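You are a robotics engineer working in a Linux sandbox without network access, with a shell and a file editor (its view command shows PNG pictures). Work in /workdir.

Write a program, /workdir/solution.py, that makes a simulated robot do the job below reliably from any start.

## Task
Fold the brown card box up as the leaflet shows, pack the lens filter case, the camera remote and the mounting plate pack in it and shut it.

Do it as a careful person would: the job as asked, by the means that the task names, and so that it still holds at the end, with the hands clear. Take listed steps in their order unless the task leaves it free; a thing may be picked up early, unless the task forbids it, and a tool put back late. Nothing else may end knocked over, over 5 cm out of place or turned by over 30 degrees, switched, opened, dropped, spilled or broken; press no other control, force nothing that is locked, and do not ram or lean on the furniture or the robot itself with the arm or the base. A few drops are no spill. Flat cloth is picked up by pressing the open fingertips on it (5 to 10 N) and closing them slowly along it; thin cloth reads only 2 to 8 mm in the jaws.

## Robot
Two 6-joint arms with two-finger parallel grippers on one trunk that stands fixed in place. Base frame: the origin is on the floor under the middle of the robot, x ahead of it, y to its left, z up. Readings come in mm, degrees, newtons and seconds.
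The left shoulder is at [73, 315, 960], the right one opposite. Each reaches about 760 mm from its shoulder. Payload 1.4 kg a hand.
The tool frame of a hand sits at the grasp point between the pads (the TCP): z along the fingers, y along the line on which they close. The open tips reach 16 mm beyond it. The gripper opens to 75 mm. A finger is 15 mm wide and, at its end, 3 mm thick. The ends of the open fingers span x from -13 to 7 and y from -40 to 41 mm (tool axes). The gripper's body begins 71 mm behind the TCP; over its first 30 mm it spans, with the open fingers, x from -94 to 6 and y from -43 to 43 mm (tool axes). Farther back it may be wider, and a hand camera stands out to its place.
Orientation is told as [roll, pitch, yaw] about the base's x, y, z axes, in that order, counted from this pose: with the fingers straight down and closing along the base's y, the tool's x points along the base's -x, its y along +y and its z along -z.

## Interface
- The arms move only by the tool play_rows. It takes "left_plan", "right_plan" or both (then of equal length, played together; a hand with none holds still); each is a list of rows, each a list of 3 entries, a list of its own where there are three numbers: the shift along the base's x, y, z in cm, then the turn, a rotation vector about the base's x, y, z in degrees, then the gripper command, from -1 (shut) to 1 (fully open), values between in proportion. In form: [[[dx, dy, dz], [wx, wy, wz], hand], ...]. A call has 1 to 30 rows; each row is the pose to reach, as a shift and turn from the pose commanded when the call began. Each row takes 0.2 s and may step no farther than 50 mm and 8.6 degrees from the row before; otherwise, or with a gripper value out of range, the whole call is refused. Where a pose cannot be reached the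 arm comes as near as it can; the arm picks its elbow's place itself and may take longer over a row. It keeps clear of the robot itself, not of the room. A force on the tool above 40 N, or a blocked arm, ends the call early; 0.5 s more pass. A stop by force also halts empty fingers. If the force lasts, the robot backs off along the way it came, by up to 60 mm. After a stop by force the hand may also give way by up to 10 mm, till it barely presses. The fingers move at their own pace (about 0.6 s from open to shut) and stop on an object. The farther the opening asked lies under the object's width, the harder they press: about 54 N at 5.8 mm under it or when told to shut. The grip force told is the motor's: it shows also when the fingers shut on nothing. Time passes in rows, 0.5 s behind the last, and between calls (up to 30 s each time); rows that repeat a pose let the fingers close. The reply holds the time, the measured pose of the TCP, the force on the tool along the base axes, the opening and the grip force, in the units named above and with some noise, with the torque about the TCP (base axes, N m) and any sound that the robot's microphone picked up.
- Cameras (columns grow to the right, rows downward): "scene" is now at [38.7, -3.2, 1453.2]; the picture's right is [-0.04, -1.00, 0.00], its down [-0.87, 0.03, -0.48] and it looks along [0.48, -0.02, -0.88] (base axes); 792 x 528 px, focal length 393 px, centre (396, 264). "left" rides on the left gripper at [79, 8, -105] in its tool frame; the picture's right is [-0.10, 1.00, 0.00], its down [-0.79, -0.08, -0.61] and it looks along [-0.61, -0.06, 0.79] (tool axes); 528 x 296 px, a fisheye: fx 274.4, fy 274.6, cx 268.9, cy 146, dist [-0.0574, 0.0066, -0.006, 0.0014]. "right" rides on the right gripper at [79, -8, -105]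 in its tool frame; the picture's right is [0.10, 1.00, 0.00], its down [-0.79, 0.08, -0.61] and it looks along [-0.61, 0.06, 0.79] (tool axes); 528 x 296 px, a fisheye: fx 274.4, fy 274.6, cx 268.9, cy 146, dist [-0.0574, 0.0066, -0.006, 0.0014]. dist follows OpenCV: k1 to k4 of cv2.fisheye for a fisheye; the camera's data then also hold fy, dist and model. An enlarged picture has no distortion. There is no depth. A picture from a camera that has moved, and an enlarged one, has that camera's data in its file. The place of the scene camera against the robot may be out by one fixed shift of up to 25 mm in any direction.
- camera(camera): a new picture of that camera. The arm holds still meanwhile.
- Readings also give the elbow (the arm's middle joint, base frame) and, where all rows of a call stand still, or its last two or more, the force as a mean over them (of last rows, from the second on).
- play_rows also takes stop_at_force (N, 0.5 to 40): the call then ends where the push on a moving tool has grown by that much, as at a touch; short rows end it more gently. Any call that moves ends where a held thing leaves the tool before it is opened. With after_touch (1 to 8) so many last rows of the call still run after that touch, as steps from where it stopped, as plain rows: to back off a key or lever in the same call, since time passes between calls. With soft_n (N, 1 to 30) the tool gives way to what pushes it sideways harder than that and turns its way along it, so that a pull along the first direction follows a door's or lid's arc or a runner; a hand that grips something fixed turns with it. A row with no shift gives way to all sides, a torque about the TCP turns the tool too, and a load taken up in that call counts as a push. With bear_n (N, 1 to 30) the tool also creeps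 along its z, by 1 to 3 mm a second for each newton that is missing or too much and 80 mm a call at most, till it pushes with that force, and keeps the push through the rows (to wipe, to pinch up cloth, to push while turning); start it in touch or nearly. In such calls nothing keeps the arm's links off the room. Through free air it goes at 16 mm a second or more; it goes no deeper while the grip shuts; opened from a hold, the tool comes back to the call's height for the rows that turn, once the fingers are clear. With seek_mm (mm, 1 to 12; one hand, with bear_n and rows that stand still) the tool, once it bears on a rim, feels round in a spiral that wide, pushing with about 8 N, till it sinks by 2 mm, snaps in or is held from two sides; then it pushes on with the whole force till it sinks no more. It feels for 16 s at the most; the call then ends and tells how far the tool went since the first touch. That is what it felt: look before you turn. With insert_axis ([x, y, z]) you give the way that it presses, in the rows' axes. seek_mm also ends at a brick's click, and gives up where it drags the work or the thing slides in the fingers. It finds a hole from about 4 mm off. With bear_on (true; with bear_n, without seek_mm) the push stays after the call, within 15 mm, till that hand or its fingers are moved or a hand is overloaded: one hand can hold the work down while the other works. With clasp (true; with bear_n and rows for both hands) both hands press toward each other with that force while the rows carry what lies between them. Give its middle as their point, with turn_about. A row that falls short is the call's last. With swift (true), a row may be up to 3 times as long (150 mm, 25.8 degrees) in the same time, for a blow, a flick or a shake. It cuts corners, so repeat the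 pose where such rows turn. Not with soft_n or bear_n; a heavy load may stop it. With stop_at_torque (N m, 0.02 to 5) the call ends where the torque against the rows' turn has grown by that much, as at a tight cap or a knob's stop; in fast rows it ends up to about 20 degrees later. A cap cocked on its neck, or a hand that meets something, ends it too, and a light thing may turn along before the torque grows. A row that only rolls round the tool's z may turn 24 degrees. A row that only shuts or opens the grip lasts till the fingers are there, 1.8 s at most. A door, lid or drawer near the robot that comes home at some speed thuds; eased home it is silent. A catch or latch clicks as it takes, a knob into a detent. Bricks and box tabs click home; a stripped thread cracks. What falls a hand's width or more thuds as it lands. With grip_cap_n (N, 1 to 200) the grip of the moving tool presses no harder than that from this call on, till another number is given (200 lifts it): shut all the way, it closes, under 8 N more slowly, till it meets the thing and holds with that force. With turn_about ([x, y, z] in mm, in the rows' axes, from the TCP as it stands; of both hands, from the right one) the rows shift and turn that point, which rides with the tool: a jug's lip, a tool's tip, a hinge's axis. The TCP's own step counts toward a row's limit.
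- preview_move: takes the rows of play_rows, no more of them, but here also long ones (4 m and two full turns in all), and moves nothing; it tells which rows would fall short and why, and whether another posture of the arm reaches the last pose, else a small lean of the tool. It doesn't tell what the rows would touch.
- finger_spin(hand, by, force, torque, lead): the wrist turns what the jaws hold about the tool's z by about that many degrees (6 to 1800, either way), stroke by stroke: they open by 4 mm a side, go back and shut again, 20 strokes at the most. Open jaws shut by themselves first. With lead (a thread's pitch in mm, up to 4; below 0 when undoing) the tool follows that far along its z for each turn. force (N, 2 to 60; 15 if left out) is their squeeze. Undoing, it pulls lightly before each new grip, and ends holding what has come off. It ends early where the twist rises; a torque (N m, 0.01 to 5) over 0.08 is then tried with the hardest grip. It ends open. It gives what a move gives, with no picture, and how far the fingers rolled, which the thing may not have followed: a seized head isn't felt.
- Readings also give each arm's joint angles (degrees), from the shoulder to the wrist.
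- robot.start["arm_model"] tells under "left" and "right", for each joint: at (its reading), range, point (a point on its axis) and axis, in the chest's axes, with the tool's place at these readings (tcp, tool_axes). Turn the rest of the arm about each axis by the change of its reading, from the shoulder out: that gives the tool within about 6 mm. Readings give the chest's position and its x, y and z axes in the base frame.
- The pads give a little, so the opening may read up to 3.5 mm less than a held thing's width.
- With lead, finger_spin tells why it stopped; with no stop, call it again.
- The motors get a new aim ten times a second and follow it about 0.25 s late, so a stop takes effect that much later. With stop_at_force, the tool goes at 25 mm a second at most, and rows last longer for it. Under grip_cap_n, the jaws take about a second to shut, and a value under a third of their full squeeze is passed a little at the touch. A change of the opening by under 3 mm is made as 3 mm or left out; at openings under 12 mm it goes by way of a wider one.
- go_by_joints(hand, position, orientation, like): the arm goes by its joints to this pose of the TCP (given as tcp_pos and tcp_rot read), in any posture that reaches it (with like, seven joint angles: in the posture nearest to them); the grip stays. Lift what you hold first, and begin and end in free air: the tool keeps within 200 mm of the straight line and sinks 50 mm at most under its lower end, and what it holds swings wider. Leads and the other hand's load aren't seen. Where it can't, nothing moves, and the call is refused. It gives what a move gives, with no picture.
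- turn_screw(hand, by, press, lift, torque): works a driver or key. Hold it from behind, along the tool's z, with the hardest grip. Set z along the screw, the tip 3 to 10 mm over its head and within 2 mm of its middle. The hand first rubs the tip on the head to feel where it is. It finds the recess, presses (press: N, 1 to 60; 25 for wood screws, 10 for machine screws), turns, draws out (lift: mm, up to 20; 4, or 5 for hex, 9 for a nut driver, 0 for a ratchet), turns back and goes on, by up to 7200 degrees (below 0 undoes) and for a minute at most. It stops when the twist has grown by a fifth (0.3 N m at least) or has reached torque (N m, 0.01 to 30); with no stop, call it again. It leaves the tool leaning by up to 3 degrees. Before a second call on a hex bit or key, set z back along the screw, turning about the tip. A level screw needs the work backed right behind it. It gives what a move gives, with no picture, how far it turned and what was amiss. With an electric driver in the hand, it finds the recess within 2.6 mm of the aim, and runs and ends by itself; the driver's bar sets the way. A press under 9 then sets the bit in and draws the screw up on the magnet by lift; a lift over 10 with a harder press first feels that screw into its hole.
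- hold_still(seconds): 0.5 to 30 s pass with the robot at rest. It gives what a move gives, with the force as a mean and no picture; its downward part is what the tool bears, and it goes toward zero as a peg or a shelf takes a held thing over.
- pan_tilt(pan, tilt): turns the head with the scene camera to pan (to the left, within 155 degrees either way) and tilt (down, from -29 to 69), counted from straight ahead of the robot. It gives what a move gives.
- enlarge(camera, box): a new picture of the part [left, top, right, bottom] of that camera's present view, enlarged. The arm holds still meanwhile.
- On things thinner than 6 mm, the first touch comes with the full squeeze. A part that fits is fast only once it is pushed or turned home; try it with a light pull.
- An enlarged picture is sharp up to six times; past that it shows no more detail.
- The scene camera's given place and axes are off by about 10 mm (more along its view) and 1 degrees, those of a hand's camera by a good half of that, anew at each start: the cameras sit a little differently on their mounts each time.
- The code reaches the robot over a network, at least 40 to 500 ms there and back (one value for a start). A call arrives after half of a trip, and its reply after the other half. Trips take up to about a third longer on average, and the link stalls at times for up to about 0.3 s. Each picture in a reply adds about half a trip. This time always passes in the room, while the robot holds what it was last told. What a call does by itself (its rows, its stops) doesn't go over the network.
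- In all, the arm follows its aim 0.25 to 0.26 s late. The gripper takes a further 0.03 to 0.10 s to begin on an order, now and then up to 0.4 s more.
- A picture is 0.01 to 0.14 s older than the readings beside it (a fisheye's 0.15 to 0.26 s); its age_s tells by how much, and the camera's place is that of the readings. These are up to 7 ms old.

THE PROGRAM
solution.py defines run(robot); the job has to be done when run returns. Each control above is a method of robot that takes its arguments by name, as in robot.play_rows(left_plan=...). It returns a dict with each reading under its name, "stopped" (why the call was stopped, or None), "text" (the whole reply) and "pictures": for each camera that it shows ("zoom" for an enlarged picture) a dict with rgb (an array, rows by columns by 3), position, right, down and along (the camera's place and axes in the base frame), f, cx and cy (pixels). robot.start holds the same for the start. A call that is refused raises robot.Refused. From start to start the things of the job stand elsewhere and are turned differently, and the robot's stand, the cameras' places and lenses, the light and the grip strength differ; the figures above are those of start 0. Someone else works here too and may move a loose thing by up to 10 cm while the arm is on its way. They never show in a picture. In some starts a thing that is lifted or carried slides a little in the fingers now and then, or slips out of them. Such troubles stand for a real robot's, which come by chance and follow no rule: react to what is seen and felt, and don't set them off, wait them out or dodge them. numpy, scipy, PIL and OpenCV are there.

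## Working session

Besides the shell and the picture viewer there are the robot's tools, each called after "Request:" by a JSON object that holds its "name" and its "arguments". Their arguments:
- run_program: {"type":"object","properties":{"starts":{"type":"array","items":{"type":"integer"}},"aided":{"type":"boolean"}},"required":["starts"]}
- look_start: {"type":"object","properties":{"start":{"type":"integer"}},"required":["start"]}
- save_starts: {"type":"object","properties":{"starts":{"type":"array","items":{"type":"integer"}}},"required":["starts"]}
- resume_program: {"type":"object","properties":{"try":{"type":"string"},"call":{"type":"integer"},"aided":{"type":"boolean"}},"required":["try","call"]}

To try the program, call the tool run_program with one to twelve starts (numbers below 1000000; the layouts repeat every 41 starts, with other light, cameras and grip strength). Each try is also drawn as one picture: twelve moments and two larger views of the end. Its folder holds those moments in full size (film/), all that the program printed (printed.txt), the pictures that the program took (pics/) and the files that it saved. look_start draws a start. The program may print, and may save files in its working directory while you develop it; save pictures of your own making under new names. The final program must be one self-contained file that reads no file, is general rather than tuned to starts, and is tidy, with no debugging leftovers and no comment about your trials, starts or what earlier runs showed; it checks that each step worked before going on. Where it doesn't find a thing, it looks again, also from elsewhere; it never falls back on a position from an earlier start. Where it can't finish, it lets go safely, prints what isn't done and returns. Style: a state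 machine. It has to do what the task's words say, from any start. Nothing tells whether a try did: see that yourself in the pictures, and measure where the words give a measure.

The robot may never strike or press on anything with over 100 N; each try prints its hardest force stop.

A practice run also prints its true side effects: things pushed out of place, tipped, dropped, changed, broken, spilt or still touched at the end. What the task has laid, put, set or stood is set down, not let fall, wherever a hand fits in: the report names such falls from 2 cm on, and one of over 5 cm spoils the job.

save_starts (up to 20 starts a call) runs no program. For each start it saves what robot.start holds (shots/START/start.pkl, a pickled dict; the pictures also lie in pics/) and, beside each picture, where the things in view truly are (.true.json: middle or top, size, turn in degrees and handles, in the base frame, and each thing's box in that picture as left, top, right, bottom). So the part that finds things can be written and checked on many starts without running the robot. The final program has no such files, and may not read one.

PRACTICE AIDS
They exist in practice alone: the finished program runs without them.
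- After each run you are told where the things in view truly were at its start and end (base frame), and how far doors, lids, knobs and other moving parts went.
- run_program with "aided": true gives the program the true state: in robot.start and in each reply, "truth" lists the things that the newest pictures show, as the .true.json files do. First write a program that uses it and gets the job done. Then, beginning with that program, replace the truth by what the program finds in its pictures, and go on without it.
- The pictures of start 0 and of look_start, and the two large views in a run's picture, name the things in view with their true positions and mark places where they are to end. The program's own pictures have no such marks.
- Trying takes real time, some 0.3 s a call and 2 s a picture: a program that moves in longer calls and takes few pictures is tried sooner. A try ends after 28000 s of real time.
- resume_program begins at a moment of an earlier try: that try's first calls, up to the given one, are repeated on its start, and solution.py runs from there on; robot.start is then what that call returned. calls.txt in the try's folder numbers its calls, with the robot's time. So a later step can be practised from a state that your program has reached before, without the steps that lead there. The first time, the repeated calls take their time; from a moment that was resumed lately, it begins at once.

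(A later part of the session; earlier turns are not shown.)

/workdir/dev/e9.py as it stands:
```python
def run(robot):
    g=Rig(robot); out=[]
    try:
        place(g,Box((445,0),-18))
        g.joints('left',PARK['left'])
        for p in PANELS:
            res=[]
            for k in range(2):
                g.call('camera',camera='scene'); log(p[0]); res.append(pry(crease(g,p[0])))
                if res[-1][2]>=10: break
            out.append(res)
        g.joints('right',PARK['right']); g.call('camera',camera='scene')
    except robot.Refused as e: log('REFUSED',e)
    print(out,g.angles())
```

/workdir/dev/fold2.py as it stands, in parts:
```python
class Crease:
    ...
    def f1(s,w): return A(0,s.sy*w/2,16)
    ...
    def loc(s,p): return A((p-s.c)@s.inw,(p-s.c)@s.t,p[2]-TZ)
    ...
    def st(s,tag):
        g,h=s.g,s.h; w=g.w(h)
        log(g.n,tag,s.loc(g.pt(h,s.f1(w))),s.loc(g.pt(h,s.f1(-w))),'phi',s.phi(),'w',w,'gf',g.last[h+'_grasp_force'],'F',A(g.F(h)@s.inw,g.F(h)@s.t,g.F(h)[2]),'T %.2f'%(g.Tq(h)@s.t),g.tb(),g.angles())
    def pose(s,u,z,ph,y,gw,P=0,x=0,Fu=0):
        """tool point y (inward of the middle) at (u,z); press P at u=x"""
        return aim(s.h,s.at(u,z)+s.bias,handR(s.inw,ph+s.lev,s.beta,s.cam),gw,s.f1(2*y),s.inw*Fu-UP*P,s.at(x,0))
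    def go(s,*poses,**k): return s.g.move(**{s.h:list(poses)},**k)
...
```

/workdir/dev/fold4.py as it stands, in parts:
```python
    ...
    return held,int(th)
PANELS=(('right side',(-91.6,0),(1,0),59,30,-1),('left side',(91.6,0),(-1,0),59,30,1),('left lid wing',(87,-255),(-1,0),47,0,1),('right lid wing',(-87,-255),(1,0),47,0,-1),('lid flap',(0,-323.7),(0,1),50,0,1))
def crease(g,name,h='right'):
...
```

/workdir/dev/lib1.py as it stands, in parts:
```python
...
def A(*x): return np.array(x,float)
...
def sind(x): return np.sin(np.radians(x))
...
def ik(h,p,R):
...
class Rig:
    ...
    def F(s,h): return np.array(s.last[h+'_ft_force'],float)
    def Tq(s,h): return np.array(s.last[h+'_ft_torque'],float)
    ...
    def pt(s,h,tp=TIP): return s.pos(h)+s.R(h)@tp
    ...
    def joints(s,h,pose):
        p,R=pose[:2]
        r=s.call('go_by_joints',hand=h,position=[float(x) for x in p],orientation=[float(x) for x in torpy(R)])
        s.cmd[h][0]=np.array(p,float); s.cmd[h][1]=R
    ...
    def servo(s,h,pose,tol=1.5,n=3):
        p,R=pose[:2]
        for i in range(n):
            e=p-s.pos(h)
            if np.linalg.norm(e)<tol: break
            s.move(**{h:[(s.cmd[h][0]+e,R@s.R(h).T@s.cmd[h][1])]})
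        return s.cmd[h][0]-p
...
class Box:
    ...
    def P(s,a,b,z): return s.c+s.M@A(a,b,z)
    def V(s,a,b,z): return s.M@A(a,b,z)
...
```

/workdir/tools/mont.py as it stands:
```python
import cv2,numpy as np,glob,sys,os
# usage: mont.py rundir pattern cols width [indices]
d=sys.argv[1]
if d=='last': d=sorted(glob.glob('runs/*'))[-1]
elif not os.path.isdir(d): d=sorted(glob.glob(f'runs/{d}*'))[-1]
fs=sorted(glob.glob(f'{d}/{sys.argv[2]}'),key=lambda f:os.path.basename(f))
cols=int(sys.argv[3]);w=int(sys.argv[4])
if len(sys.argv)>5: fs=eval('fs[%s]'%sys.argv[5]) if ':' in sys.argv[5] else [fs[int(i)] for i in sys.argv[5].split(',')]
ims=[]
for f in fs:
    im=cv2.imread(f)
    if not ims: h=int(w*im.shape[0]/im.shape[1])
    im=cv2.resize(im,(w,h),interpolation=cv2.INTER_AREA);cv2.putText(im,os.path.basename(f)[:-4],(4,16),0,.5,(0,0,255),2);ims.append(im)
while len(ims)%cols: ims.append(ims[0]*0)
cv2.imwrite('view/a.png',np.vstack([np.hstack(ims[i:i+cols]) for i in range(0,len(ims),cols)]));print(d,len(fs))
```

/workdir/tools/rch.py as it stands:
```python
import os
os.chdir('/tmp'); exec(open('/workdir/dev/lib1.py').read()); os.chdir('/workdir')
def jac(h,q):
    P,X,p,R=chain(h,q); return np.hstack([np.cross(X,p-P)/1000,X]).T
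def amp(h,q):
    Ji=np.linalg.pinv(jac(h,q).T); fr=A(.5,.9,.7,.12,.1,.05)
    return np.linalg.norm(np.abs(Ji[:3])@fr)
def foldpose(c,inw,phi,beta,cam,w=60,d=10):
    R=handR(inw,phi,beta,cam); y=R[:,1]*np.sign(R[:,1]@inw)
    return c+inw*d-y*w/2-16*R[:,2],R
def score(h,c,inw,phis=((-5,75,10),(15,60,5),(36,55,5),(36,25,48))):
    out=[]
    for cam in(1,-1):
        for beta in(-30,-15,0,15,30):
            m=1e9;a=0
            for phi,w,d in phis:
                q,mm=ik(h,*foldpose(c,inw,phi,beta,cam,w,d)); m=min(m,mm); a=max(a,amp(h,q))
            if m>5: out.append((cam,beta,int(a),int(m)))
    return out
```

Request:
{"name": "resume_program", "arguments": {"try": "024_start30", "call": 62, "aided": true}}

```text
start 30: the program ran to its end; ended at 96 s after 10 calls; force stops 0; side effects: gear box left side is still touched; picture: runs/025_start30/film.png
truly, at the start (base frame, mm): brown card box middle [421.0, 76.0, 741.0], turned 167.0 degrees; lens filter case middle [622.0, 358.0, 748.0], turned -97.0 degrees; brown card box inside top [421.0, 75.0, 743.0], turned 167.0 degrees; camera remote middle [381.0, 396.0, 748.0], turned 38.0 degrees; mounting plate pack middle [331.0, -448.0, 748.0], turned -130.0 degrees; brown card box right front ear middle [329.0, 218.0, 741.0], turned to -0.0 degrees (shut 90.0, open 0.0); brown card box right back ear middle [277.0, -12.0, 741.0], turned to 0.0 degrees (shut 90.0, open 0.0); brown card box right lid wing middle [260.0, -134.0, 741.0], turned to 0.0 degrees (shut 90.0, open 0.0); brown card box right side middle [303.0, 103.0, 741.0], turned to -0.0 degrees (shut 90.0, open 0.0); brown card box front wall middle [448.0, 195.0, 741.0], turned to -0.0 degrees (shut 90.0, open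 0.0); brown card box wall top middle [455.0, 227.0, 741.0], turned to -0.0 degrees (shut 90.0, open 0.0); brown card box back wall middle [394.0, -42.0, 741.0], turned to -0.0 degrees (shut 90.0, open 0.0); brown card box inner wall middle [462.0, 258.0, 741.0], turned to -0.0 degrees (shut 90.0, open 0.0); brown card box lid middle [369.0, -155.0, 741.0], turned to 0.0 degrees (shut 90.0, open 0.0); brown card box lid flap middle [344.0, -264.0, 741.0], turned to 0.0 degrees (shut 90.0, open 0.0); brown card box left lid wing middle [475.0, -183.0, 741.0], turned to 0.0 degrees (shut 90.0, open 0.0)
truly, at the end (base frame, mm): brown card box middle [439.0, 13.0, 741.0], turned 164.0 degrees; lens filter case middle [622.0, 358.0, 748.0], turned -97.0 degrees; brown card box inside top [439.0, 11.0, 743.0], turned 164.0 degrees; camera remote middle [381.0, 396.0, 748.0], turned 38.0 degrees; mounting plate pack middle [331.0, -448.0, 748.0], turned -130.0 degrees; brown card box left side middle [555.0, -21.0, 741.0], turned to 0.1 degrees (shut 90.0, open 0.0); brown card box left back ear middle [522.0, -134.0, 742.0], turned to 0.2 degrees (shut 90.0, open 0.0); brown card box left front ear middle [588.0, 91.0, 742.0], turned to 0.3 degrees (shut 90.0, open 0.0); brown card box back wall middle [405.0, -103.0, 741.0], turned to 0.1 degrees (shut 90.0, open 0.0); brown card box front wall middle [473.0, 129.0, 742.0], turned to 0.2 degrees (shut 90.0, open 0.0); folding leaflet middle [722.0, -69.0, 873.0], turned -88.0 degrees; brown card box wall top middle [483.0, 161.0, 742.0], turned to 0.2 degrees (shut 90.0, open 0.0); brown card box left lid wing middle [476.0, -250.0, 742.0], turned to 0.2 degrees (shut 90.0, open 0.0); brown card box inner wall middle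 [492.0, 192.0, 742.0], turned to 0.1 degrees (shut 90.0, open 0.0); brown card box right side middle [324.0, 47.0, 748.0], turned to 12.6 degrees (shut 90.0, open 0.0); brown card box lid middle [372.0, -215.0, 742.0], turned to -0.0 degrees (shut 90.0, open 0.0)
truly, parts that move: brown card box right front ear turns from 90 (shut) to 0 (open) degrees: -0 at the start, -0 to 0.2 on the way, 0.1 at the end; brown card box right back ear turns from 90 (shut) to 0 (open) degrees: 0 at the start, 0 to 0.2 on the way, 0.2 at the end; brown card box right lid wing turns from 90 (shut) to 0 (open) degrees: 0 at the start, 0 to 0.2 on the way, 0.2 at the end; brown card box right side turns from 90 (shut) to 0 (open) degrees: -0 at the start, -0 to 38.4 on the way, 12.6 at the end; brown card box front wall turns from 90 (shut) to 0 (open) degrees: -0 at the start, -0 to 0.3 on the way, 0.2 at the end; brown card box wall top turns from 90 (shut) to 0 (open) degrees: -0 at the start, -0 to 0.2 on the way, 0.2 at the end; brown card box back wall turns from 90 (shut) to 0 (open) degrees: -0 at the start, -0.1 to 0.1 on the way, 0.1 at the end; brown card box inner wall turns from 90 (shut) to 0 (open) degrees: -0 at the start, -0 to 0.1 on the way, 0.1 at the end
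```

```bash
cd /workdir; tools/L 30 | cut -c1-130; python3 tools/mont.py last 'pics/*zoom.png' 5 260
```

```text
runs/025_start30
1 start [6.3 1.1 2.4] [-56.8   1.1   9. ] phi 6.0 w 63.4 gf 8.3 F [-0.8 -0.1 15.6] T -0.68 [439.0, 13.0] y-16 t0 ls=6 rs=13
3 8 [6.2 1.  2.8] [-56.4   1.   11.3] phi 7.7 w 63.2 gf 8.2 F [-2.8 -0.3 16.9] T -0.72 [439.0, 13.0] y-16 t0 ls=8 rs=13
5 10 [6.5 1.2 2.9] [-55.8   1.3  13.1] phi 9.3 w 63.2 gf 7.9 F [-2.2 -1.  15.4] T -0.76 [439.0, 13.0] y-16 t0 ls=10 rs=13
6 12 [3.3 1.4 3.7] [-55.2   1.6  16. ] phi 11.9 w 59.8 gf 7.5 F [-1.8 -1.3 15. ] T -0.75 [439.0, 13.0] y-16 t0 ls=12 rs=13
8 14 [-0.5  1.3  4.1] [-53.8   1.8  17.6] phi 14.2 w 55.0 gf 8.5 F [-2.7 -0.6 14.7] T -0.67 [438.0, 13.0] y-16 t0 ls=13 rs=13
9 16 [-1.8  1.8  4.2] [-49.5   1.9  18. ] phi 16.2 w 49.7 gf 0.0 F [-0.3 -1.3 15. ] T -0.43 [439.0, 13.0] y-16 t0 rs=13
runs/025_start30 4
```

View /workdir/view/a.png

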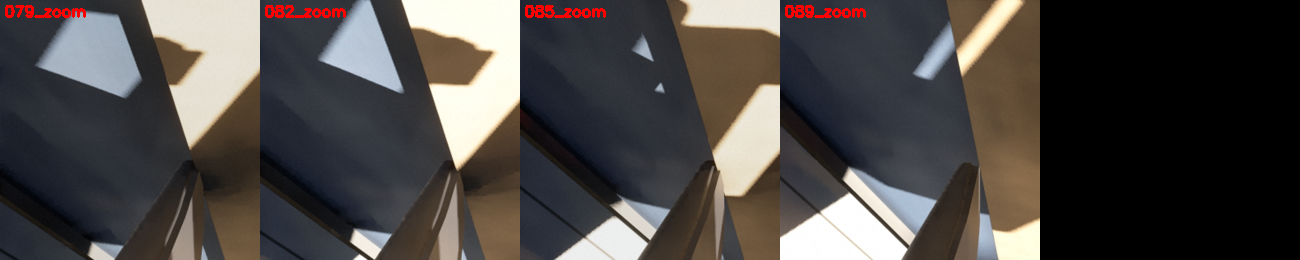

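```bash
cd /workdir; cat > dev/fold5.py <<'EOF'
def pry(s,P=18,cap=7,Fu=3.5,top=38,turn=5):
    g=s.g; L=s.L; s.bias=A(0,0,0); s.lev=0
    w=min(75,L+22); d=(w-L)/2+1; c=d-w/2
    g.joints(s.h,s.pose(c,70,-2,0,w))
    s.go(s.pose(c,13,-2,0,w),hold=1,grip_cap_n=200)
    s.bias=g.servo(s.h,s.pose(c,13,-2,0,w),n=2)
    ph=-3.
    s.go(s.pose(c,1.5,ph,0,w,2,c),s.pose(c,1.5,ph,0,w,P*.7,c),step=12)
    z=float(np.clip(s.loc(g.pt(s.h))[2],-4,8))
    gain=.07; last=0
    for i in range(5):
        s.go(s.pose(c,z,ph,0,w,P,c))
        x=cop(s)
        if -26<x<4: break
        if x*last<0: gain*=.6
        last=x; ph+=(-11-x)*gain
    s.st('level %d %.0f'%(i,x))
    w=L+5
    s.go(s.pose(c,z,ph,0,w,P,c),grip_cap_n=30); s.st('gap %.0f'%cop(s))
    s.lev=ph; u=c+w/2; z+=w/2*-sind(ph); c_=L-15
    s.go(s.pose(u,z,0,w/2,c_,P,c),s.pose(u,z,0,w/2,c_,P,c+8,Fu/3),s.pose(u,z,1,w/2,c_,P,c+18,Fu*2/3),s.pose(u,z,3,w/2,c_,P,u,Fu),s.pose(u,z,7,w/2,c_,P,u+5,Fu),s.pose(u,z,20,w/2,c_,P,u+12,Fu),s.pose(u,z,top,w/2,c_,P*.75,u+22,Fu/2),turn=turn,grip_cap_n=cap); s.st('top')
    held=g.last[s.h+'_grasp_force']>4; th=g.T[s.name]['now']; w=g.w(s.h)
    s.go(s.pose(u,3,top-8,w/2,75,6,u),s.pose(u,11,10,37.5,75),s.pose(u,70,0,37.5,75),step=20,turn=6); s.st('free')
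    return int(w-L),int(th),int(g.T[s.name]['now'])
def cop(s):
    g=s.g; return -(g.Tq(s.h)@s.t)/max(g.F(s.h)[2],3)*1000
EOF
cat dev/lib1.py dev/fold2.py dev/fold4.py dev/fold5.py dev/e9.py > solution.py
```

```text
(no output)
```

Request:
{"name": "run_program", "arguments": {"starts": [12,27,30], "aided": true}}

```text
start 12: the program ran to its end; ended at 195 s after 120 calls; force stops 0; side effects: none; picture: runs/026_start12/film.png
truly, at the start (base frame, mm): brown card box middle [434.0, 69.0, 741.0], turned -168.0 degrees; lens filter case middle [501.0, 413.0, 748.0], turned -25.0 degrees; brown card box inside top [434.0, 67.0, 743.0], turned -168.0 degrees; camera remote middle [324.0, 364.0, 748.0], turned -174.0 degrees; mounting plate pack middle [344.0, -522.0, 748.0], turned 126.0 degrees; brown card box right front ear middle [291.0, 158.0, 741.0], turned to -0.0 degrees (shut 90.0, open 0.0); brown card box wall top middle [401.0, 219.0, 741.0], turned to -0.0 degrees (shut 90.0, open 0.0); brown card box front wall middle [408.0, 187.0, 741.0], turned to -0.0 degrees (shut 90.0, open 0.0); brown card box inner wall middle [394.0, 251.0, 741.0], turned to -0.0 degrees (shut 90.0, open 0.0); brown card box right back ear middle [341.0, -72.0, 741.0], turned to 0.0 degrees (shut 90.0, open 0.0); brown card box right side middle [316.0, 43.0, 741.0], turned to -0.0 degrees (shut 90.0, open 0.0); brown card box left front ear middle [527.0, 209.0, 741.0], turned to -0.0 degrees (shut 90.0, open 0.0); brown card box back wall middle [460.0, -50.0, 741.0], turned to -0.0 degrees (shut 90.0, open 0.0); brown card box right lid wing middle [378.0, -190.0, 741.0], turned to 0.0 degrees (shut 90.0, open 0.0); brown card box left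 side middle [552.0, 94.0, 741.0], turned to 0.0 degrees (shut 90.0, open 0.0); brown card box lid middle [485.0, -163.0, 741.0], turned to 0.0 degrees (shut 90.0, open 0.0)
truly, at the end (base frame, mm): brown card box middle [435.0, 9.0, 742.0], turned 164.0 degrees; lens filter case middle [501.0, 413.0, 748.0], turned -25.0 degrees; brown card box inside top [435.0, 8.0, 743.0], turned 164.0 degrees; camera remote middle [324.0, 364.0, 748.0], turned -174.0 degrees; mounting plate pack middle [344.0, -522.0, 748.0], turned 126.0 degrees; brown card box lid flap middle [340.0, -325.0, 748.0], turned to 14.8 degrees (shut 90.0, open 0.0); brown card box right lid wing middle [264.0, -193.0, 748.0], turned to 15.9 degrees (shut 90.0, open 0.0); brown card box lid middle [371.0, -219.0, 741.0], turned to 0.0 degrees (shut 90.0, open 0.0); brown card box left lid wing middle [475.0, -252.0, 748.0], turned to 16.9 degrees (shut 90.0, open 0.0); brown card box right front ear middle [352.0, 155.0, 748.0], turned to 0.1 degrees (shut 90.0, open 0.0)
truly, parts that move: brown card box right front ear turns from 90 (shut) to 0 (open) degrees: -0 at the start, -0 to 0.2 on the way, 0.1 at the end; brown card box wall top turns from 90 (shut) to 0 (open) degrees: -0 at the start, -0 to 0.2 on the way, 0.1 at the end; brown card box front wall turns from 90 (shut) to 0 (open) degrees: -0 at the start, -0 to 0.3 on the way, -0 at the end; brown card box inner wall turns from 90 (shut) to 0 (open) degrees: -0 at the start, -0 to -0 on the way, 0 at the end; brown card box right back ear turns from 90 (shut) to 0 (open) degrees: 0 at the start, 0 to 0.2 on the way, 0.1 at the end; brown card box right side turns from 90 (shut) to 0 (open) degrees: -0 at the start, -0 to 37.7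 on the way, 13.4 at the end; brown card box left front ear turns from 90 (shut) to 0 (open) degrees: -0 at the start, -0 to 0.3 on the way, 0.2 at the end; brown card box back wall turns from 90 (shut) to 0 (open) degrees: -0 at the start, -0.1 to 0.1 on the way, 0 at the end
[[(-5, 37, 13)], [(-13, 2, 2), (-14, 10, 10)], [(-13, 4, 4), (0, 43, 16)], [(-2, 40, 15)], [(-3, 39, 14)]] llw=17 ls~10 lf=15 rlw=16 rs~13

start 27: the program ran to its end; ended at 169 s after 107 calls; force stops 1, the hardest at 40 N; side effects: none; picture: runs/026_start27/film.png
truly, at the start (base frame, mm): brown card box middle [377.0, 47.0, 741.0], turned 169.0 degrees; lens filter case middle [515.0, 429.0, 748.0], turned -109.0 degrees; brown card box inside top [377.0, 46.0, 743.0], turned 169.0 degrees; camera remote middle [286.0, 415.0, 748.0], turned 89.0 degrees; mounting plate pack middle [282.0, -368.0, 748.0], turned 92.0 degrees; brown card box lid flap middle [311.0, -295.0, 741.0], turned to 0.0 degrees (shut 90.0, open 0.0); brown card box right front ear middle [281.0, 186.0, 741.0], turned to -0.0 degrees (shut 90.0, open 0.0); brown card box wall top middle [406.0, 199.0, 741.0], turned to -0.0 degrees (shut 90.0, open 0.0); brown card box inner wall middle [412.0, 231.0, 741.0], turned to -0.0 degrees (shut 90.0, open 0.0); brown card box front wall middle [400.0, 166.0, 741.0], turned to -0.0 degrees (shut 90.0, open 0.0); brown card box lid middle [332.0, -186.0, 741.0], turned to 0.0 degrees (shut 90.0, open 0.0); brown card box left lid wing middle [440.0, -210.0, 741.0], turned to 0.0 degrees (shut 90.0, open 0.0); brown card box right side middle [258.0, 70.0, 741.0], turned to -0.0 degrees (shut 90.0, open 0.0); brown card box right lid wing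 middle [223.0, -169.0, 741.0], turned to 0.0 degrees (shut 90.0, open 0.0); brown card box left front ear middle [518.0, 140.0, 741.0], turned to -0.0 degrees (shut 90.0, open 0.0); brown card box left side middle [496.0, 24.0, 741.0], turned to 0.0 degrees (shut 90.0, open 0.0)
truly, at the end (base frame, mm): brown card box middle [431.0, 5.0, 742.0], turned 162.0 degrees; lens filter case middle [515.0, 429.0, 748.0], turned -109.0 degrees; brown card box inside top [430.0, 3.0, 743.0], turned 162.0 degrees; camera remote middle [286.0, 415.0, 748.0], turned 89.0 degrees; mounting plate pack middle [275.0, -373.0, 748.0], turned 90.0 degrees; brown card box lid flap middle [326.0, -326.0, 748.0], turned to 15.5 degrees (shut 90.0, open 0.0); brown card box lid middle [359.0, -221.0, 741.0], turned to -0.0 degrees (shut 90.0, open 0.0); brown card box right lid wing middle [254.0, -192.0, 748.0], turned to 15.8 degrees (shut 90.0, open 0.0); brown card box left lid wing middle [463.0, -258.0, 747.0], turned to 13.5 degrees (shut 90.0, open 0.0); brown card box right front ear middle [351.0, 154.0, 743.0], turned to 0.2 degrees (shut 90.0, open 0.0)
truly, parts that move: brown card box lid flap turns from 90 (shut) to 0 (open) degrees: 0 at the start, 0 to 40.4 on the way, 15.5 at the end; brown card box right front ear turns from 90 (shut) to 0 (open) degrees: -0 at the start, -0 to 0.3 on the way, 0.2 at the end; brown card box wall top turns from 90 (shut) to 0 (open) degrees: -0 at the start, -0 to 0.2 on the way, 0.1 at the end; brown card box inner wall turns from 90 (shut) to 0 (open) degrees: -0 at the start, -0 to -0 on the way, -0 at the end; brown card box front wall turns from 90 (shut) to 0 (open) degrees: -0 at the start, -0 to 0.2 on the way, -0 at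 the end; brown card box lid turns from 90 (shut) to 0 (open) degrees: 0 at the start, -0.1 to 0.1 on the way, -0 at the end; brown card box left lid wing turns from 90 (shut) to 0 (open) degrees: 0 at the start, -0.1 to 13.5 on the way, 13.5 at the end; brown card box right side turns from 90 (shut) to 0 (open) degrees: -0 at the start, -0 to 2.9 on the way, 2.9 at the end
[[(-14, 0, 0), (-14, 2, 2)], [(-13, 13, 13)], [(-16, 13, 13)], [(-9, 5, 5), (0, 42, 15)], [(-15, 0, 0), (-1, 40, 15)]] llw=14 ls~14 lf=16 rlw=16 rs~3

start 30: the program ran to its end; ended at 218 s after 127 calls; force stops 1, the hardest at 40 N; side effects: none; picture: runs/026_start30/film.png
truly, at the start (base frame, mm): brown card box middle [421.0, 76.0, 741.0], turned 167.0 degrees; lens filter case middle [622.0, 358.0, 748.0], turned -97.0 degrees; brown card box inside top [421.0, 75.0, 743.0], turned 167.0 degrees; camera remote middle [381.0, 396.0, 748.0], turned 38.0 degrees; mounting plate pack middle [331.0, -448.0, 748.0], turned -130.0 degrees; brown card box right front ear middle [329.0, 218.0, 741.0], turned to -0.0 degrees (shut 90.0, open 0.0); brown card box right back ear middle [277.0, -12.0, 741.0], turned to 0.0 degrees (shut 90.0, open 0.0); brown card box right lid wing middle [260.0, -134.0, 741.0], turned to 0.0 degrees (shut 90.0, open 0.0); brown card box right side middle [303.0, 103.0, 741.0], turned to -0.0 degrees (shut 90.0, open 0.0); brown card box front wall middle [448.0, 195.0, 741.0], turned to -0.0 degrees (shut 90.0, open 0.0); brown card box wall top middle [455.0, 227.0, 741.0], turned to -0.0 degrees (shut 90.0, open 0.0); brown card box back wall middle [394.0, -42.0, 741.0], turned to -0.0 degrees (shut 90.0, open 0.0); brown card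 box inner wall middle [462.0, 258.0, 741.0], turned to -0.0 degrees (shut 90.0, open 0.0); brown card box lid middle [369.0, -155.0, 741.0], turned to 0.0 degrees (shut 90.0, open 0.0); brown card box lid flap middle [344.0, -264.0, 741.0], turned to 0.0 degrees (shut 90.0, open 0.0); brown card box left lid wing middle [475.0, -183.0, 741.0], turned to 0.0 degrees (shut 90.0, open 0.0)
truly, at the end (base frame, mm): brown card box middle [433.0, 15.0, 742.0], turned 163.0 degrees; lens filter case middle [622.0, 358.0, 748.0], turned -97.0 degrees; brown card box inside top [433.0, 13.0, 743.0], turned 163.0 degrees; camera remote middle [381.0, 396.0, 748.0], turned 38.0 degrees; mounting plate pack middle [331.0, -448.0, 748.0], turned -130.0 degrees; brown card box lid flap middle [330.0, -317.0, 748.0], turned to 16.0 degrees (shut 90.0, open 0.0); brown card box lid middle [363.0, -212.0, 741.0], turned to 0.0 degrees (shut 90.0, open 0.0); brown card box right lid wing middle [256.0, -183.0, 743.0], turned to 3.7 degrees (shut 90.0, open 0.0); brown card box left lid wing middle [466.0, -248.0, 745.0], turned to 9.4 degrees (shut 90.0, open 0.0); brown card box right front ear middle [353.0, 163.0, 742.0], turned to 0.1 degrees (shut 90.0, open 0.0)
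truly, parts that move: brown card box right front ear turns from 90 (shut) to 0 (open) degrees: -0 at the start, -0 to 0.1 on the way, 0.1 at the end; brown card box right back ear turns from 90 (shut) to 0 (open) degrees: 0 at the start, 0 to 0.1 on the way, 0.1 at the end; brown card box right lid wing turns from 90 (shut) to 0 (open) degrees: 0 at the start, 0 to 3.7 on the way, 3.7 at the end; brown card box right side turns from 90 (shut) to 0 (open) degrees: -0 at the start, -0 to 0.6 on the way, 0.6 at the end; brown card box front wall turns from 90 (shut) to 0 (open) degrees: -0 at the start, -0 to 0.4 on the way, -0 at the end; brown card box wall top turns from 90 (shut) to 0 (open) degrees: -0 at the start, -0 to 0.3 on the way, 0.1 at the end; brown card box back wall turns from 90 (shut) to 0 (open) degrees: -0 at the start, -0.1 to 0.1 on the way, -0 at the end; brown card box inner wall turns from 90 (shut) to 0 (open) degrees: -0 at the start, -0 to 0.1 on the way, 0 at the end
[[(-14, 0, 0), (-13, 0, 0)], [(-15, 10, 10)], [(-16, 3, 3), (-16, 9, 9)], [(-9, 3, 3), (-11, 3, 3)], [(-2, 41, 16)]] llw=9 ls~11 lf=16 rlw=4 rs~1
```

```bash
cd /workdir; tools/L 30 | grep -v free | cut -c1-135 | sed -n 5,14p; tools/L 27 | grep -v free| cut -c1-135 | sed -n 4,13p; cat > /tmp/t.py <<'EOF'
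exec(open('/workdir/tools/rch.py').read())
B=Box((445,0),-18)
for h in('right','left'):
  for nm,pt,inw in(('near',(-91.6,0),(1,0)),('near b+50',(-91.6,50),(1,0)),('near b-50',(-91.6,-50),(1,0)),('far',(91.6,0),(-1,0)),('far b-50',(91.6,-50),(-1,0)),('far b+50',(91.6,50),(-1,0))):
    print(h,nm,score(h,B.P(*pt,0),B.V(*inw,0)))
c=B.P(-91.6,0,0);inw=B.V(1,0,0)
for beta in(0,15,30):
  for ph in(-3,15,38):
    q,m=ik('right',*foldpose(c,inw,ph,beta,-1)); print(beta,ph,q,int(m),int(amp('right',q)))
EOF
python3 /tmp/t.py
```

```text
right side
32 level 1 -19 [ 2.4 -6.3  7.5] [-71.8  -7.6   1.4] phi -4.6 w 74.5 gf 0.0 F [ 1.5 -0.8 20.2] T 0.38 [445.0, 9.0] y-16 t0 
33 gap -9 [-1.1 -5.7  7.8] [-67.1  -6.5   2.1] phi -4.9 w 66.2 gf 3.1 F [ 0.4 -1.8 20.9] T 0.20 [442.0, 9.0] y-16 t0 
34 top [-7.9 -5.3  2.7] [-45.4  -4.4  26.1] phi 31.9 w 44.2 gf 0.1 F [-2.1  1.6  8.6] T -0.05 [441.0, 10.0] y-16 t0 
right side
42 level 1 -20 [ 2.3 -6.1  7.5] [-72.2  -7.2   1.4] phi -4.7 w 74.8 gf 0.1 F [ 0.6 -0.8 20.5] T 0.40 [443.0, 9.0] y-16 t0 
43 gap -8 [-2.5 -5.7  7.6] [-66.6  -6.7   2. ] phi -5.0 w 64.4 gf 3.1 F [ 0.8 -0.6 19.4] T 0.15 [439.0, 11.0] y-16 t0 
44 top [ -2.7 -10.9   2.4] [-41.3  -9.2  25.7] phi 31.0 w 45.1 gf 0.1 F [-0.7 -0.1  9.1] T -0.11 [438.0, 11.0] y-16 t0 
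left side
56 level 4 -37 [14.5  6.   0.6] [-60.1   5.7   0.5] phi -0.1 w 74.6 gf 0.1 F [ 4.8  2.3 18.8] T 0.69 [438.0, 11.0] y-16 t0 
right side
24 level 0 -3 [ 5.5 -5.2  7.3] [-69.4  -5.3   4.2] phi -2.4 w 75.0 gf 0.1 F [-0.9 -0.1 20.7] T 0.05 [441.0, 6.0] y-17 t0 
25 gap 11 [ 1.3 -5.5  7. ] [-64.7  -5.9   4.1] phi -2.5 w 66.0 gf 9.7 F [-1.8  0.3 19.1] T -0.20 [439.0, 6.0] y-17 t0 
26 top [ 6.4 -5.2  7.2] [-31.2  -3.9  31.9] phi 33.2 w 45.0 gf 0.0 F [-0.8 -1.  13.7] T -0.12 [438.0, 7.0] y-17 t0 rs=1
right side
33 level 0 -7 [ 5.3 -4.9  7.7] [-69.6  -5.    4.6] phi -2.4 w 75.0 gf 0.0 F [-0.2 -0.7 18.6] T 0.13 [438.0, 7.0] y-17 t0 rs=1
34 gap -3 [-0.5 -5.5  7.2] [-65.5  -5.8   4.3] phi -2.5 w 65.1 gf 5.8 F [-0.6  0.5 18.5] T 0.05 [435.0, 8.0] y-17 t0 rs=1
35 top [ 3.4 -5.4  7.2] [-34.1  -4.2  32.1] phi 33.6 w 45.0 gf 0.1 F [-0.8 -1.  13.1] T -0.17 [436.0, 7.0] y-17 t0 rs=3
left side
44 level 1 -18 [11.6  3.8  4. ] [-63.1   3.3   3.1] phi -0.7 w 74.7 gf 0.0 F [ 0.1 -0.6 19.7] T 0.35 [436.0, 7.0] y-17 t0 rs=3
right near [(-1, 30, 11, 41)]
right near b+50 [(-1, 30, 15, 26)]
right near b-50 [(-1, 15, 13, 18), (-1, 30, 9, 42)]
right far [(1, 30, 18, 19)]
right far b-50 [(1, 30, 12, 47)]
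right far b+50 []
left near []
left near b+50 []
left near b-50 []
left far []
left far b-50 []
left far b+50 []
0 -3 [ 53.2  57.8  70.8  50.4  -2.8 -18.8] 37 11
0 15 [ 46.9  66.   53.9  66.6  13.6 -25.9] 21 14
0 38 [ 40.   88.9  13.8  99.9  31.5 -38.4] -20 74994
15 -3 [ 51.2  44.7  95.6  24.6   2.6 -20.9] 63 8
15 15 [ 44.1  50.7  82.8  39.7  20.  -24.7] 48 9
15 38 [ 36.6  67.6  55.   67.3  39.4 -33.7] 20 14
30 -3 [ 48.5  37.  114.9  -0.8   9.1 -21.9] 60 8
30 15 [ 41.2  41.3 104.1  14.   26.7 -21.8] 61 8
30 38 [ 33.5  53.9  84.   37.1  46.8 -25.7] 41 9
```

```bash
cd /workdir; cat > dev/fold5.py <<'EOF'
def pry(s,P=17,cap=7,Fu=3,top=35,turn=4):
    g=s.g; L=s.L; s.bias=A(0,0,0); s.lev=0
    w=min(75,L+20); e=-L-11
    g.joints(s.h,s.pose(e,70,-8,-w/2,w))
    s.go(s.pose(e,10,-8,-w/2,w),hold=1,grip_cap_n=200)
    s.bias=g.servo(s.h,s.pose(e,10,-8,-w/2,w),n=2)
    s.go(s.pose(e,0,-10,-w/2,w,3,e),s.pose(-L+6,0,-10,-w/2,w,3,-L+6,2.5),step=10); s.st('slid')
    e=s.loc(g.pt(s.h,s.f1(-w)))[0]; c=e+w/2; ph=-4.
    s.go(s.pose(e,0,ph,-w/2,w,P*.7,c-8),step=12)
    z=float(np.clip(s.loc(g.pt(s.h,s.f1(-w)))[2],-5,7))
    gain=.07; last=0
    for i in range(5):
        s.go(s.pose(e,z,ph,-w/2,w,P,c))
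        x=cop(s)
        if -26<x<4: break
        if x*last<0: gain*=.6
        last=x; ph+=(-11-x)*gain
    s.st('level %d %.0f'%(i,x))
    w-=4.5
    s.go(s.pose(e+1,z,ph,-w/2,w,P,c),grip_cap_n=30); s.st('gap %.0f'%cop(s))
    s.lev=ph; u=e+1+w; z+=w*-sind(ph); c_=L-12
    s.go(s.pose(u,z,0,w/2,c_,P,c),s.pose(u,z,0,w/2,c_,P,c+10,Fu/3),s.pose(u,z,1,w/2,c_,P,c+20,Fu*2/3),s.pose(u,z,3,w/2,c_,P,u,Fu),s.pose(u,z,7,w/2,c_,P,u+5,Fu),s.pose(u,z,20,w/2,c_,P,u+12,Fu),s.pose(u,z,top,w/2,c_,P*.8,u+22,Fu/2),turn=turn,grip_cap_n=cap); s.st('top')
    held=g.last[s.h+'_grasp_force']>4; th=g.T[s.name]['now']; w=g.w(s.h)
    s.go(s.pose(u,3,top-8,w/2,75,6,u),s.pose(u,11,10,37.5,75),s.pose(u,70,0,37.5,75),step=20,turn=6); s.st('free')
    return int(w-L),int(th),int(g.T[s.name]['now'])
def cop(s):
    g=s.g; return -(g.Tq(s.h)@s.t)/max(g.F(s.h)[2],3)*1000
EOF
sed -i "s/(-91.6,0),(1,0),59,30,-1/(-91.6,-30),(1,0),59,30,-1/; s/(91.6,0),(-1,0),59,30,1/(91.6,-40),(-1,0),59,30,1/" dev/fold4.py
cat dev/lib1.py dev/fold2.py dev/fold4.py dev/fold5.py dev/e9.py > solution.py
```

```text
(no output)
```

Request:
{"name": "run_program", "arguments": {"starts": [12,27,30], "aided": true}}

```text
start 12: the program ran to its end; ended at 234 s after 148 calls; force stops 0; side effects: none; picture: runs/027_start12/film.png
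truly, at the start (base frame, mm): brown card box middle [434.0, 69.0, 741.0], turned -168.0 degrees; lens filter case middle [501.0, 413.0, 748.0], turned -25.0 degrees; brown card box inside top [434.0, 67.0, 743.0], turned -168.0 degrees; camera remote middle [324.0, 364.0, 748.0], turned -174.0 degrees; mounting plate pack middle [344.0, -522.0, 748.0], turned 126.0 degrees; brown card box right front ear middle [291.0, 158.0, 741.0], turned to -0.0 degrees (shut 90.0, open 0.0); brown card box wall top middle [401.0, 219.0, 741.0], turned to -0.0 degrees (shut 90.0, open 0.0); brown card box front wall middle [408.0, 187.0, 741.0], turned to -0.0 degrees (shut 90.0, open 0.0); brown card box inner wall middle [394.0, 251.0, 741.0], turned to -0.0 degrees (shut 90.0, open 0.0); brown card box right back ear middle [341.0, -72.0, 741.0], turned to 0.0 degrees (shut 90.0, open 0.0); brown card box right side middle [316.0, 43.0, 741.0], turned to -0.0 degrees (shut 90.0, open 0.0); brown card box left front ear middle [527.0, 209.0, 741.0], turned to -0.0 degrees (shut 90.0, open 0.0); brown card box back wall middle [460.0, -50.0, 741.0], turned to -0.0 degrees (shut 90.0, open 0.0); brown card box right lid wing middle [378.0, -190.0, 741.0], turned to 0.0 degrees (shut 90.0, open 0.0); brown card box left side middle [552.0, 94.0, 741.0], turned to 0.0 degrees (shut 90.0, open 0.0); brown card box lid middle [485.0, -163.0, 741.0], turned to 0.0 degrees (shut 90.0, open 0.0)
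truly, at the end (base frame, mm): brown card box middle [416.0, 23.0, 742.0], turned 161.0 degrees; lens filter case middle [501.0, 413.0, 748.0], turned -25.0 degrees; brown card box inside top [415.0, 21.0, 743.0], turned 161.0 degrees; camera remote middle [324.0, 364.0, 748.0], turned -174.0 degrees; mounting plate pack middle [344.0, -522.0, 748.0], turned 126.0 degrees; brown card box lid flap middle [301.0, -305.0, 748.0], turned to 14.2 degrees (shut 90.0, open 0.0); brown card box lid middle [337.0, -201.0, 741.0], turned to -0.0 degrees (shut 90.0, open 0.0); brown card box left lid wing middle [440.0, -241.0, 742.0], turned to 0.2 degrees (shut 90.0, open 0.0); brown card box right lid wing middle [232.0, -168.0, 742.0], turned to 0.2 degrees (shut 90.0, open 0.0); brown card box right front ear middle [342.0, 174.0, 748.0], turned to 0.1 degrees (shut 90.0, open 0.0)
truly, parts that move: brown card box right front ear turns from 90 (shut) to 0 (open) degrees: -0 at the start, -0 to 0.2 on the way, 0.1 at the end; brown card box wall top turns from 90 (shut) to 0 (open) degrees: -0 at the start, -0 to 0.2 on the way, 0.1 at the end; brown card box front wall turns from 90 (shut) to 0 (open) degrees: -0 at the start, -0 to 0.2 on the way, -0 at the end; brown card box inner wall turns from 90 (shut) to 0 (open) degrees: -0 at the start, -0 to -0 on the way, -0 at the end; brown card box right back ear turns from 90 (shut) to 0 (open) degrees: 0 at the start, 0 to 0.2 on the way, 0.1 at the end; brown card box right side turns from 90 (shut) to 0 (open) degrees: -0 at the start, -0 to 12.2 on the way, 12.1 at the end; brown card box left front ear turns from 90 (shut) to 0 (open) degrees: -0 at the start, -0 to 0.1 on the way, 0.1 at the end; brown card box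 back wall turns from 90 (shut) to 0 (open) degrees: -0 at the start, -0.1 to 0.1 on the way, 0 at the end
[[(-12, 0, 0), (-10, 12, 12)], [(-12, 0, 0), (-12, 1, 1)], [(-12, 0, 0), (-13, 0, 0)], [(-3, 0, 0), (-2, 0, 0)], [(-1, 14, 14)]] ls~2 lf=14 rs~12

start 27: the program ran to its end; ended at 190 s after 131 calls; force stops 1, the hardest at 40 N; side effects: none; picture: runs/027_start27/film.png
truly, at the start (base frame, mm): brown card box middle [377.0, 47.0, 741.0], turned 169.0 degrees; lens filter case middle [515.0, 429.0, 748.0], turned -109.0 degrees; brown card box inside top [377.0, 46.0, 743.0], turned 169.0 degrees; camera remote middle [286.0, 415.0, 748.0], turned 89.0 degrees; mounting plate pack middle [282.0, -368.0, 748.0], turned 92.0 degrees; brown card box lid flap middle [311.0, -295.0, 741.0], turned to 0.0 degrees (shut 90.0, open 0.0); brown card box right front ear middle [281.0, 186.0, 741.0], turned to -0.0 degrees (shut 90.0, open 0.0); brown card box wall top middle [406.0, 199.0, 741.0], turned to -0.0 degrees (shut 90.0, open 0.0); brown card box inner wall middle [412.0, 231.0, 741.0], turned to -0.0 degrees (shut 90.0, open 0.0); brown card box front wall middle [400.0, 166.0, 741.0], turned to -0.0 degrees (shut 90.0, open 0.0); brown card box lid middle [332.0, -186.0, 741.0], turned to 0.0 degrees (shut 90.0, open 0.0); brown card box left lid wing middle [440.0, -210.0, 741.0], turned to 0.0 degrees (shut 90.0, open 0.0); brown card box right side middle [258.0, 70.0, 741.0], turned to -0.0 degrees (shut 90.0, open 0.0); brown card box right lid wing middle [223.0, -169.0, 741.0], turned to 0.0 degrees (shut 90.0, open 0.0); brown card box left front ear middle [518.0, 140.0, 741.0], turned to -0.0 degrees (shut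 90.0, open 0.0); brown card box left side middle [496.0, 24.0, 741.0], turned to 0.0 degrees (shut 90.0, open 0.0)
truly, at the end (base frame, mm): brown card box middle [429.0, 14.0, 742.0], turned 160.0 degrees; lens filter case middle [515.0, 429.0, 748.0], turned -109.0 degrees; brown card box inside top [429.0, 13.0, 743.0], turned 160.0 degrees; camera remote middle [286.0, 415.0, 748.0], turned 89.0 degrees; mounting plate pack middle [273.0, -360.0, 748.0], turned 66.0 degrees; brown card box lid flap middle [309.0, -313.0, 742.0], turned to 0.2 degrees (shut 90.0, open 0.0); brown card box lid middle [347.0, -209.0, 741.0], turned to 0.0 degrees (shut 90.0, open 0.0); brown card box left lid wing middle [449.0, -250.0, 747.0], turned to 13.3 degrees (shut 90.0, open 0.0); brown card box right lid wing middle [243.0, -174.0, 742.0], turned to 0.8 degrees (shut 90.0, open 0.0); brown card box right front ear middle [356.0, 166.0, 744.0], turned to 0.1 degrees (shut 90.0, open 0.0)
truly, parts that move: brown card box lid flap turns from 90 (shut) to 0 (open) degrees: 0 at the start, -0.2 to 0.3 on the way, 0.2 at the end; brown card box right front ear turns from 90 (shut) to 0 (open) degrees: -0 at the start, -0 to 0.2 on the way, 0.1 at the end; brown card box wall top turns from 90 (shut) to 0 (open) degrees: -0 at the start, -0 to 0.3 on the way, 0.2 at the end; brown card box inner wall turns from 90 (shut) to 0 (open) degrees: -0 at the start, -0 to -0 on the way, -0 at the end; brown card box front wall turns from 90 (shut) to 0 (open) degrees: -0 at the start, -0 to 0.2 on the way, -0 at the end; brown card box lid turns from 90 (shut) to 0 (open) degrees: 0 at the start, -0.1 to 0.1 on the way, 0 at the end; brown card box left lid wing turns from 90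 (shut) to 0 (open) degrees: 0 at the start, 0 to 13.3 on the way, 13.3 at the end; brown card box right side turns from 90 (shut) to 0 (open) degrees: -0 at the start, -0 to 4.1 on the way, 4.1 at the end
[[(-10, 2, 2), (-12, 4, 4)], [(0, 36, 12)], [(-12, 3, 3), (-12, 13, 13)], [(6, 0, 0), (16, 0, 0)], [(-13, 0, 0), (-12, 0, 0)]] llw=13 ls~12 rlw=1 rs~4

start 30: the program ran to its end; ended at 287 s after 162 calls; force stops 0; side effects: none; picture: runs/027_start30/film.png
truly, at the start (base frame, mm): brown card box middle [421.0, 76.0, 741.0], turned 167.0 degrees; lens filter case middle [622.0, 358.0, 748.0], turned -97.0 degrees; brown card box inside top [421.0, 75.0, 743.0], turned 167.0 degrees; camera remote middle [381.0, 396.0, 748.0], turned 38.0 degrees; mounting plate pack middle [331.0, -448.0, 748.0], turned -130.0 degrees; brown card box right front ear middle [329.0, 218.0, 741.0], turned to -0.0 degrees (shut 90.0, open 0.0); brown card box right back ear middle [277.0, -12.0, 741.0], turned to 0.0 degrees (shut 90.0, open 0.0); brown card box right lid wing middle [260.0, -134.0, 741.0], turned to 0.0 degrees (shut 90.0, open 0.0); brown card box right side middle [303.0, 103.0, 741.0], turned to -0.0 degrees (shut 90.0, open 0.0); brown card box front wall middle [448.0, 195.0, 741.0], turned to -0.0 degrees (shut 90.0, open 0.0); brown card box wall top middle [455.0, 227.0, 741.0], turned to -0.0 degrees (shut 90.0, open 0.0); brown card box back wall middle [394.0, -42.0, 741.0], turned to -0.0 degrees (shut 90.0, open 0.0); brown card box inner wall middle [462.0, 258.0, 741.0], turned to -0.0 degrees (shut 90.0, open 0.0); brown card box lid middle [369.0, -155.0, 741.0], turned to 0.0 degrees (shut 90.0, open 0.0); brown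 card box lid flap middle [344.0, -264.0, 741.0], turned to 0.0 degrees (shut 90.0, open 0.0); brown card box left lid wing middle [475.0, -183.0, 741.0], turned to 0.0 degrees (shut 90.0, open 0.0)
truly, at the end (base frame, mm): brown card box middle [440.0, 44.0, 742.0], turned 162.0 degrees; lens filter case middle [622.0, 358.0, 748.0], turned -97.0 degrees; brown card box inside top [440.0, 42.0, 743.0], turned 162.0 degrees; camera remote middle [381.0, 396.0, 748.0], turned 38.0 degrees; mounting plate pack middle [331.0, -448.0, 748.0], turned -130.0 degrees; brown card box lid flap middle [330.0, -285.0, 751.0], turned to 21.3 degrees (shut 90.0, open 0.0); brown card box right front ear middle [363.0, 194.0, 742.0], turned to 0.1 degrees (shut 90.0, open 0.0); brown card box lid middle [365.0, -181.0, 741.0], turned to -0.0 degrees (shut 90.0, open 0.0); brown card box right lid wing middle [259.0, -150.0, 742.0], turned to 0.2 degrees (shut 90.0, open 0.0); brown card box left lid wing middle [468.0, -220.0, 742.0], turned to 0.2 degrees (shut 90.0, open 0.0); brown card box inner wall middle [499.0, 221.0, 742.0], turned to 0.0 degrees (shut 90.0, open 0.0)
truly, parts that move: brown card box right front ear turns from 90 (shut) to 0 (open) degrees: -0 at the start, -0 to 0.2 on the way, 0.1 at the end; brown card box right back ear turns from 90 (shut) to 0 (open) degrees: 0 at the start, 0 to 0.2 on the way, 0.2 at the end; brown card box right lid wing turns from 90 (shut) to 0 (open) degrees: 0 at the start, 0 to 0.3 on the way, 0.2 at the end; brown card box right side turns from 90 (shut) to 0 (open) degrees: -0 at the start, -0 to 0.1 on the way, 0.1 at the end; brown card box front wall turns from 90 (shut) to 0 (open) degrees: -0 at the start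, -0 to 0.2 on the way, -0 at the end; brown card box wall top turns from 90 (shut) to 0 (open) degrees: -0 at the start, -0 to 0.2 on the way, 0.1 at the end; brown card box back wall turns from 90 (shut) to 0 (open) degrees: -0 at the start, -0.1 to 0.2 on the way, 0 at the end; brown card box inner wall turns from 90 (shut) to 0 (open) degrees: -0 at the start, -0 to 0.1 on the way, 0 at the end
[[(-10, 0, 0), (-13, 0, 0)], [(-13, 7, 7), (-5, 43, 17)], [(-13, 0, 0), (-10, 0, 0)], [(-10, 0, 0), (-11, 0, 0)], [(-7, 6, 6), (2, 47, 21)]] ls~17 lf=21
```

```bash
cd /workdir; tools/L 30 | grep -v free | cut -c1-135 | sed -n '5,14p;25,44p'
```

```text
right side
30 slid [ 8.2 -4.3 13.9] [-66.1  -5.    4.2] phi -7.5 w 74.9 gf 1.5 F [-4.  -3.2  6.9] T 0.39 [445.0, 10.0] y-16 t0 
33 level 1 -10 [ 1.  -7.4  7.4] [-73.1  -8.4   1.4] phi -4.6 w 74.4 gf 0.1 F [ 1.4 -1.7 20.8] T 0.20 [445.0, 10.0] y-16 t0 
34 gap -11 [-1.2 -6.5  8. ] [-71.9  -7.5   2.1] phi -4.7 w 70.9 gf 2.9 F [ 1.3 -2.4 21.5] T 0.23 [444.0, 10.0] y-16 t0 
35 top [-3.  -7.9  3.5] [-46.   -6.4  26.1] phi 27.7 w 48.6 gf 0.0 F [-0.2  1.2  8.7] T -0.16 [439.0, 12.0] y-16 t0 
right side
42 slid [ 8.8 -4.1 14. ] [-65.4  -4.8   4.4] phi -7.4 w 74.9 gf 1.1 F [-4.7 -4.4  7.2] T 0.41 [439.0, 12.0] y-16 t0 
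45 level 1 -26 [ 1.9 -6.1  8.4] [-72.1  -7.6   2.1] phi -4.8 w 74.3 gf 0.1 F [ 2.6 -0.7 20. ] T 0.52 [439.0, 12.0] y-16 t0 
46 gap -23 [-0.2 -6.   8.7] [-70.5  -7.    2.6] phi -5.0 w 70.6 gf 0.9 F [ 2.  -1.7 19.6] T 0.46 [437.0, 12.0] y-16 t0 
47 top [ -4.6 -16.6   2.5] [-44.6 -14.4  24.2] phi 28.4 w 45.6 gf 0.1 F [-1.8 -1.1  9.6] T -0.09 [433.0, 13.0] y-16 t0 
left lid wing
83 slid [17.1 -1.  11.6] [-49.4  -1.2   1.9] phi -8.3 w 67.2 gf 1.3 F [-5.1 -1.4  5.2] T 0.21 [432.0, 14.0] y-17 t0 ls=17
86 level 1 -26 [15.1 -0.7  2.2] [-51.6  -0.7   0.4] phi -1.6 w 66.7 gf 0.0 F [ 0.5 -0.2 18.1] T 0.47 [432.0, 14.0] y-17 t0 ls=17
87 gap -0 [12.7 -0.9  1.9] [-51.   -0.8   0.3] phi -1.5 w 63.8 gf 5.7 F [ 0.4  0.3 16.5] T 0.00 [432.0, 14.0] y-17 t0 ls=17
88 top [10.1 -1.8  6.5] [-19.   -1.9  24.1] phi 31.1 w 34.0 gf 0.0 F [ 3.7 -0.3 18. ] T -0.29 [433.0, 13.0] y-17 t0 ls=17
left lid wing
94 slid [14.9 -1.2 11.2] [-51.6  -1.6   1.9] phi -8.0 w 67.2 gf 1.3 F [-4.5 -0.7  5.9] T 0.22 [433.0, 14.0] y-17 t0 ls=17
100 level 4 -25 [12.4 -1.   1.9] [-54.4  -0.8   0.1] phi -1.5 w 66.8 gf 0.1 F [ 1.9  0.5 16.9] T 0.42 [433.0, 14.0] y-17 t0 ls=17
101 gap -5 [10.8 -1.1  1.8] [-53.   -0.9   0.2] phi -1.5 w 63.8 gf 5.3 F [ 0.  -0.4 16.3] T 0.08 [433.0, 14.0] y-17 t0 ls=17
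102 top [ 7.7 -2.4  6.3] [-23.1  -2.4  25.1] phi 31.4 w 36.1 gf 0.0 F [-1.1 -0.   8.9] T -0.31 [434.0, 13.0] y-17 t0 ls=17
right lid wing
108 slid [10.4 -3.2 10. ] [-56.5  -2.7   1.9] phi -6.9 w 67.4 gf 2.7 F [-7.5 -0.  10.1] T 0.47 [433.0, 13.0] y-17 t0 ls=17
114 level 4 17 [ 7.2 -2.1  5.8] [-59.2  -1.7   1.3] phi -3.9 w 66.6 gf 0.1 F [-2.1 -0.1 20.9] T -0.35 [433.0, 13.0] y-17 t0 ls=17
115 gap -7 [ 5.8 -1.5  6. ] [-57.5  -1.3   1.5] phi -4.1 w 63.4 gf 3.6 F [-0.1  1.1 19.5] T 0.14 [433.0, 13.0] y-17 t0 ls=17
116 top [ 1.3 -5.   3.1] [-31.   -5.4  20.6] phi 28.5 w 36.7 gf 0.1 F [-0.1 -1.5  9. ] T -0.15 [432.0, 13.0] y-18 t0 ls=17
right lid wing
122 slid [10.7 -3.4  9.9] [-56.1  -3.2   1.8] phi -6.9 w 67.3 gf 2.5 F [-6.3  0.   7.5] T 0.30 [432.0, 13.0] y-18 t0 ls=17
127 level 3 -23 [ 7.1 -1.4  6.4] [-59.1  -1.3   1.1] phi -4.6 w 66.4 gf 0.0 F [ 0.8 -1.  18.5] T 0.43 [432.0, 13.0] y-18 t0 ls=17
128 gap 2 [ 4.5 -1.1  6.4] [-58.6  -1.2   1.5] phi -4.4 w 63.2 gf 4.5 F [ 0.7 -0.7 18.6] T -0.03 [431.0, 13.0] y-18 t0 ls=17
129 top [ 0.7 -4.3  2.7] [-31.1  -4.8  19.3] phi 27.6 w 35.8 gf 0.0 F [-1.7 -2.6  8. ] T -0.11 [430.0, 13.0] y-18 t0 ls=17
```

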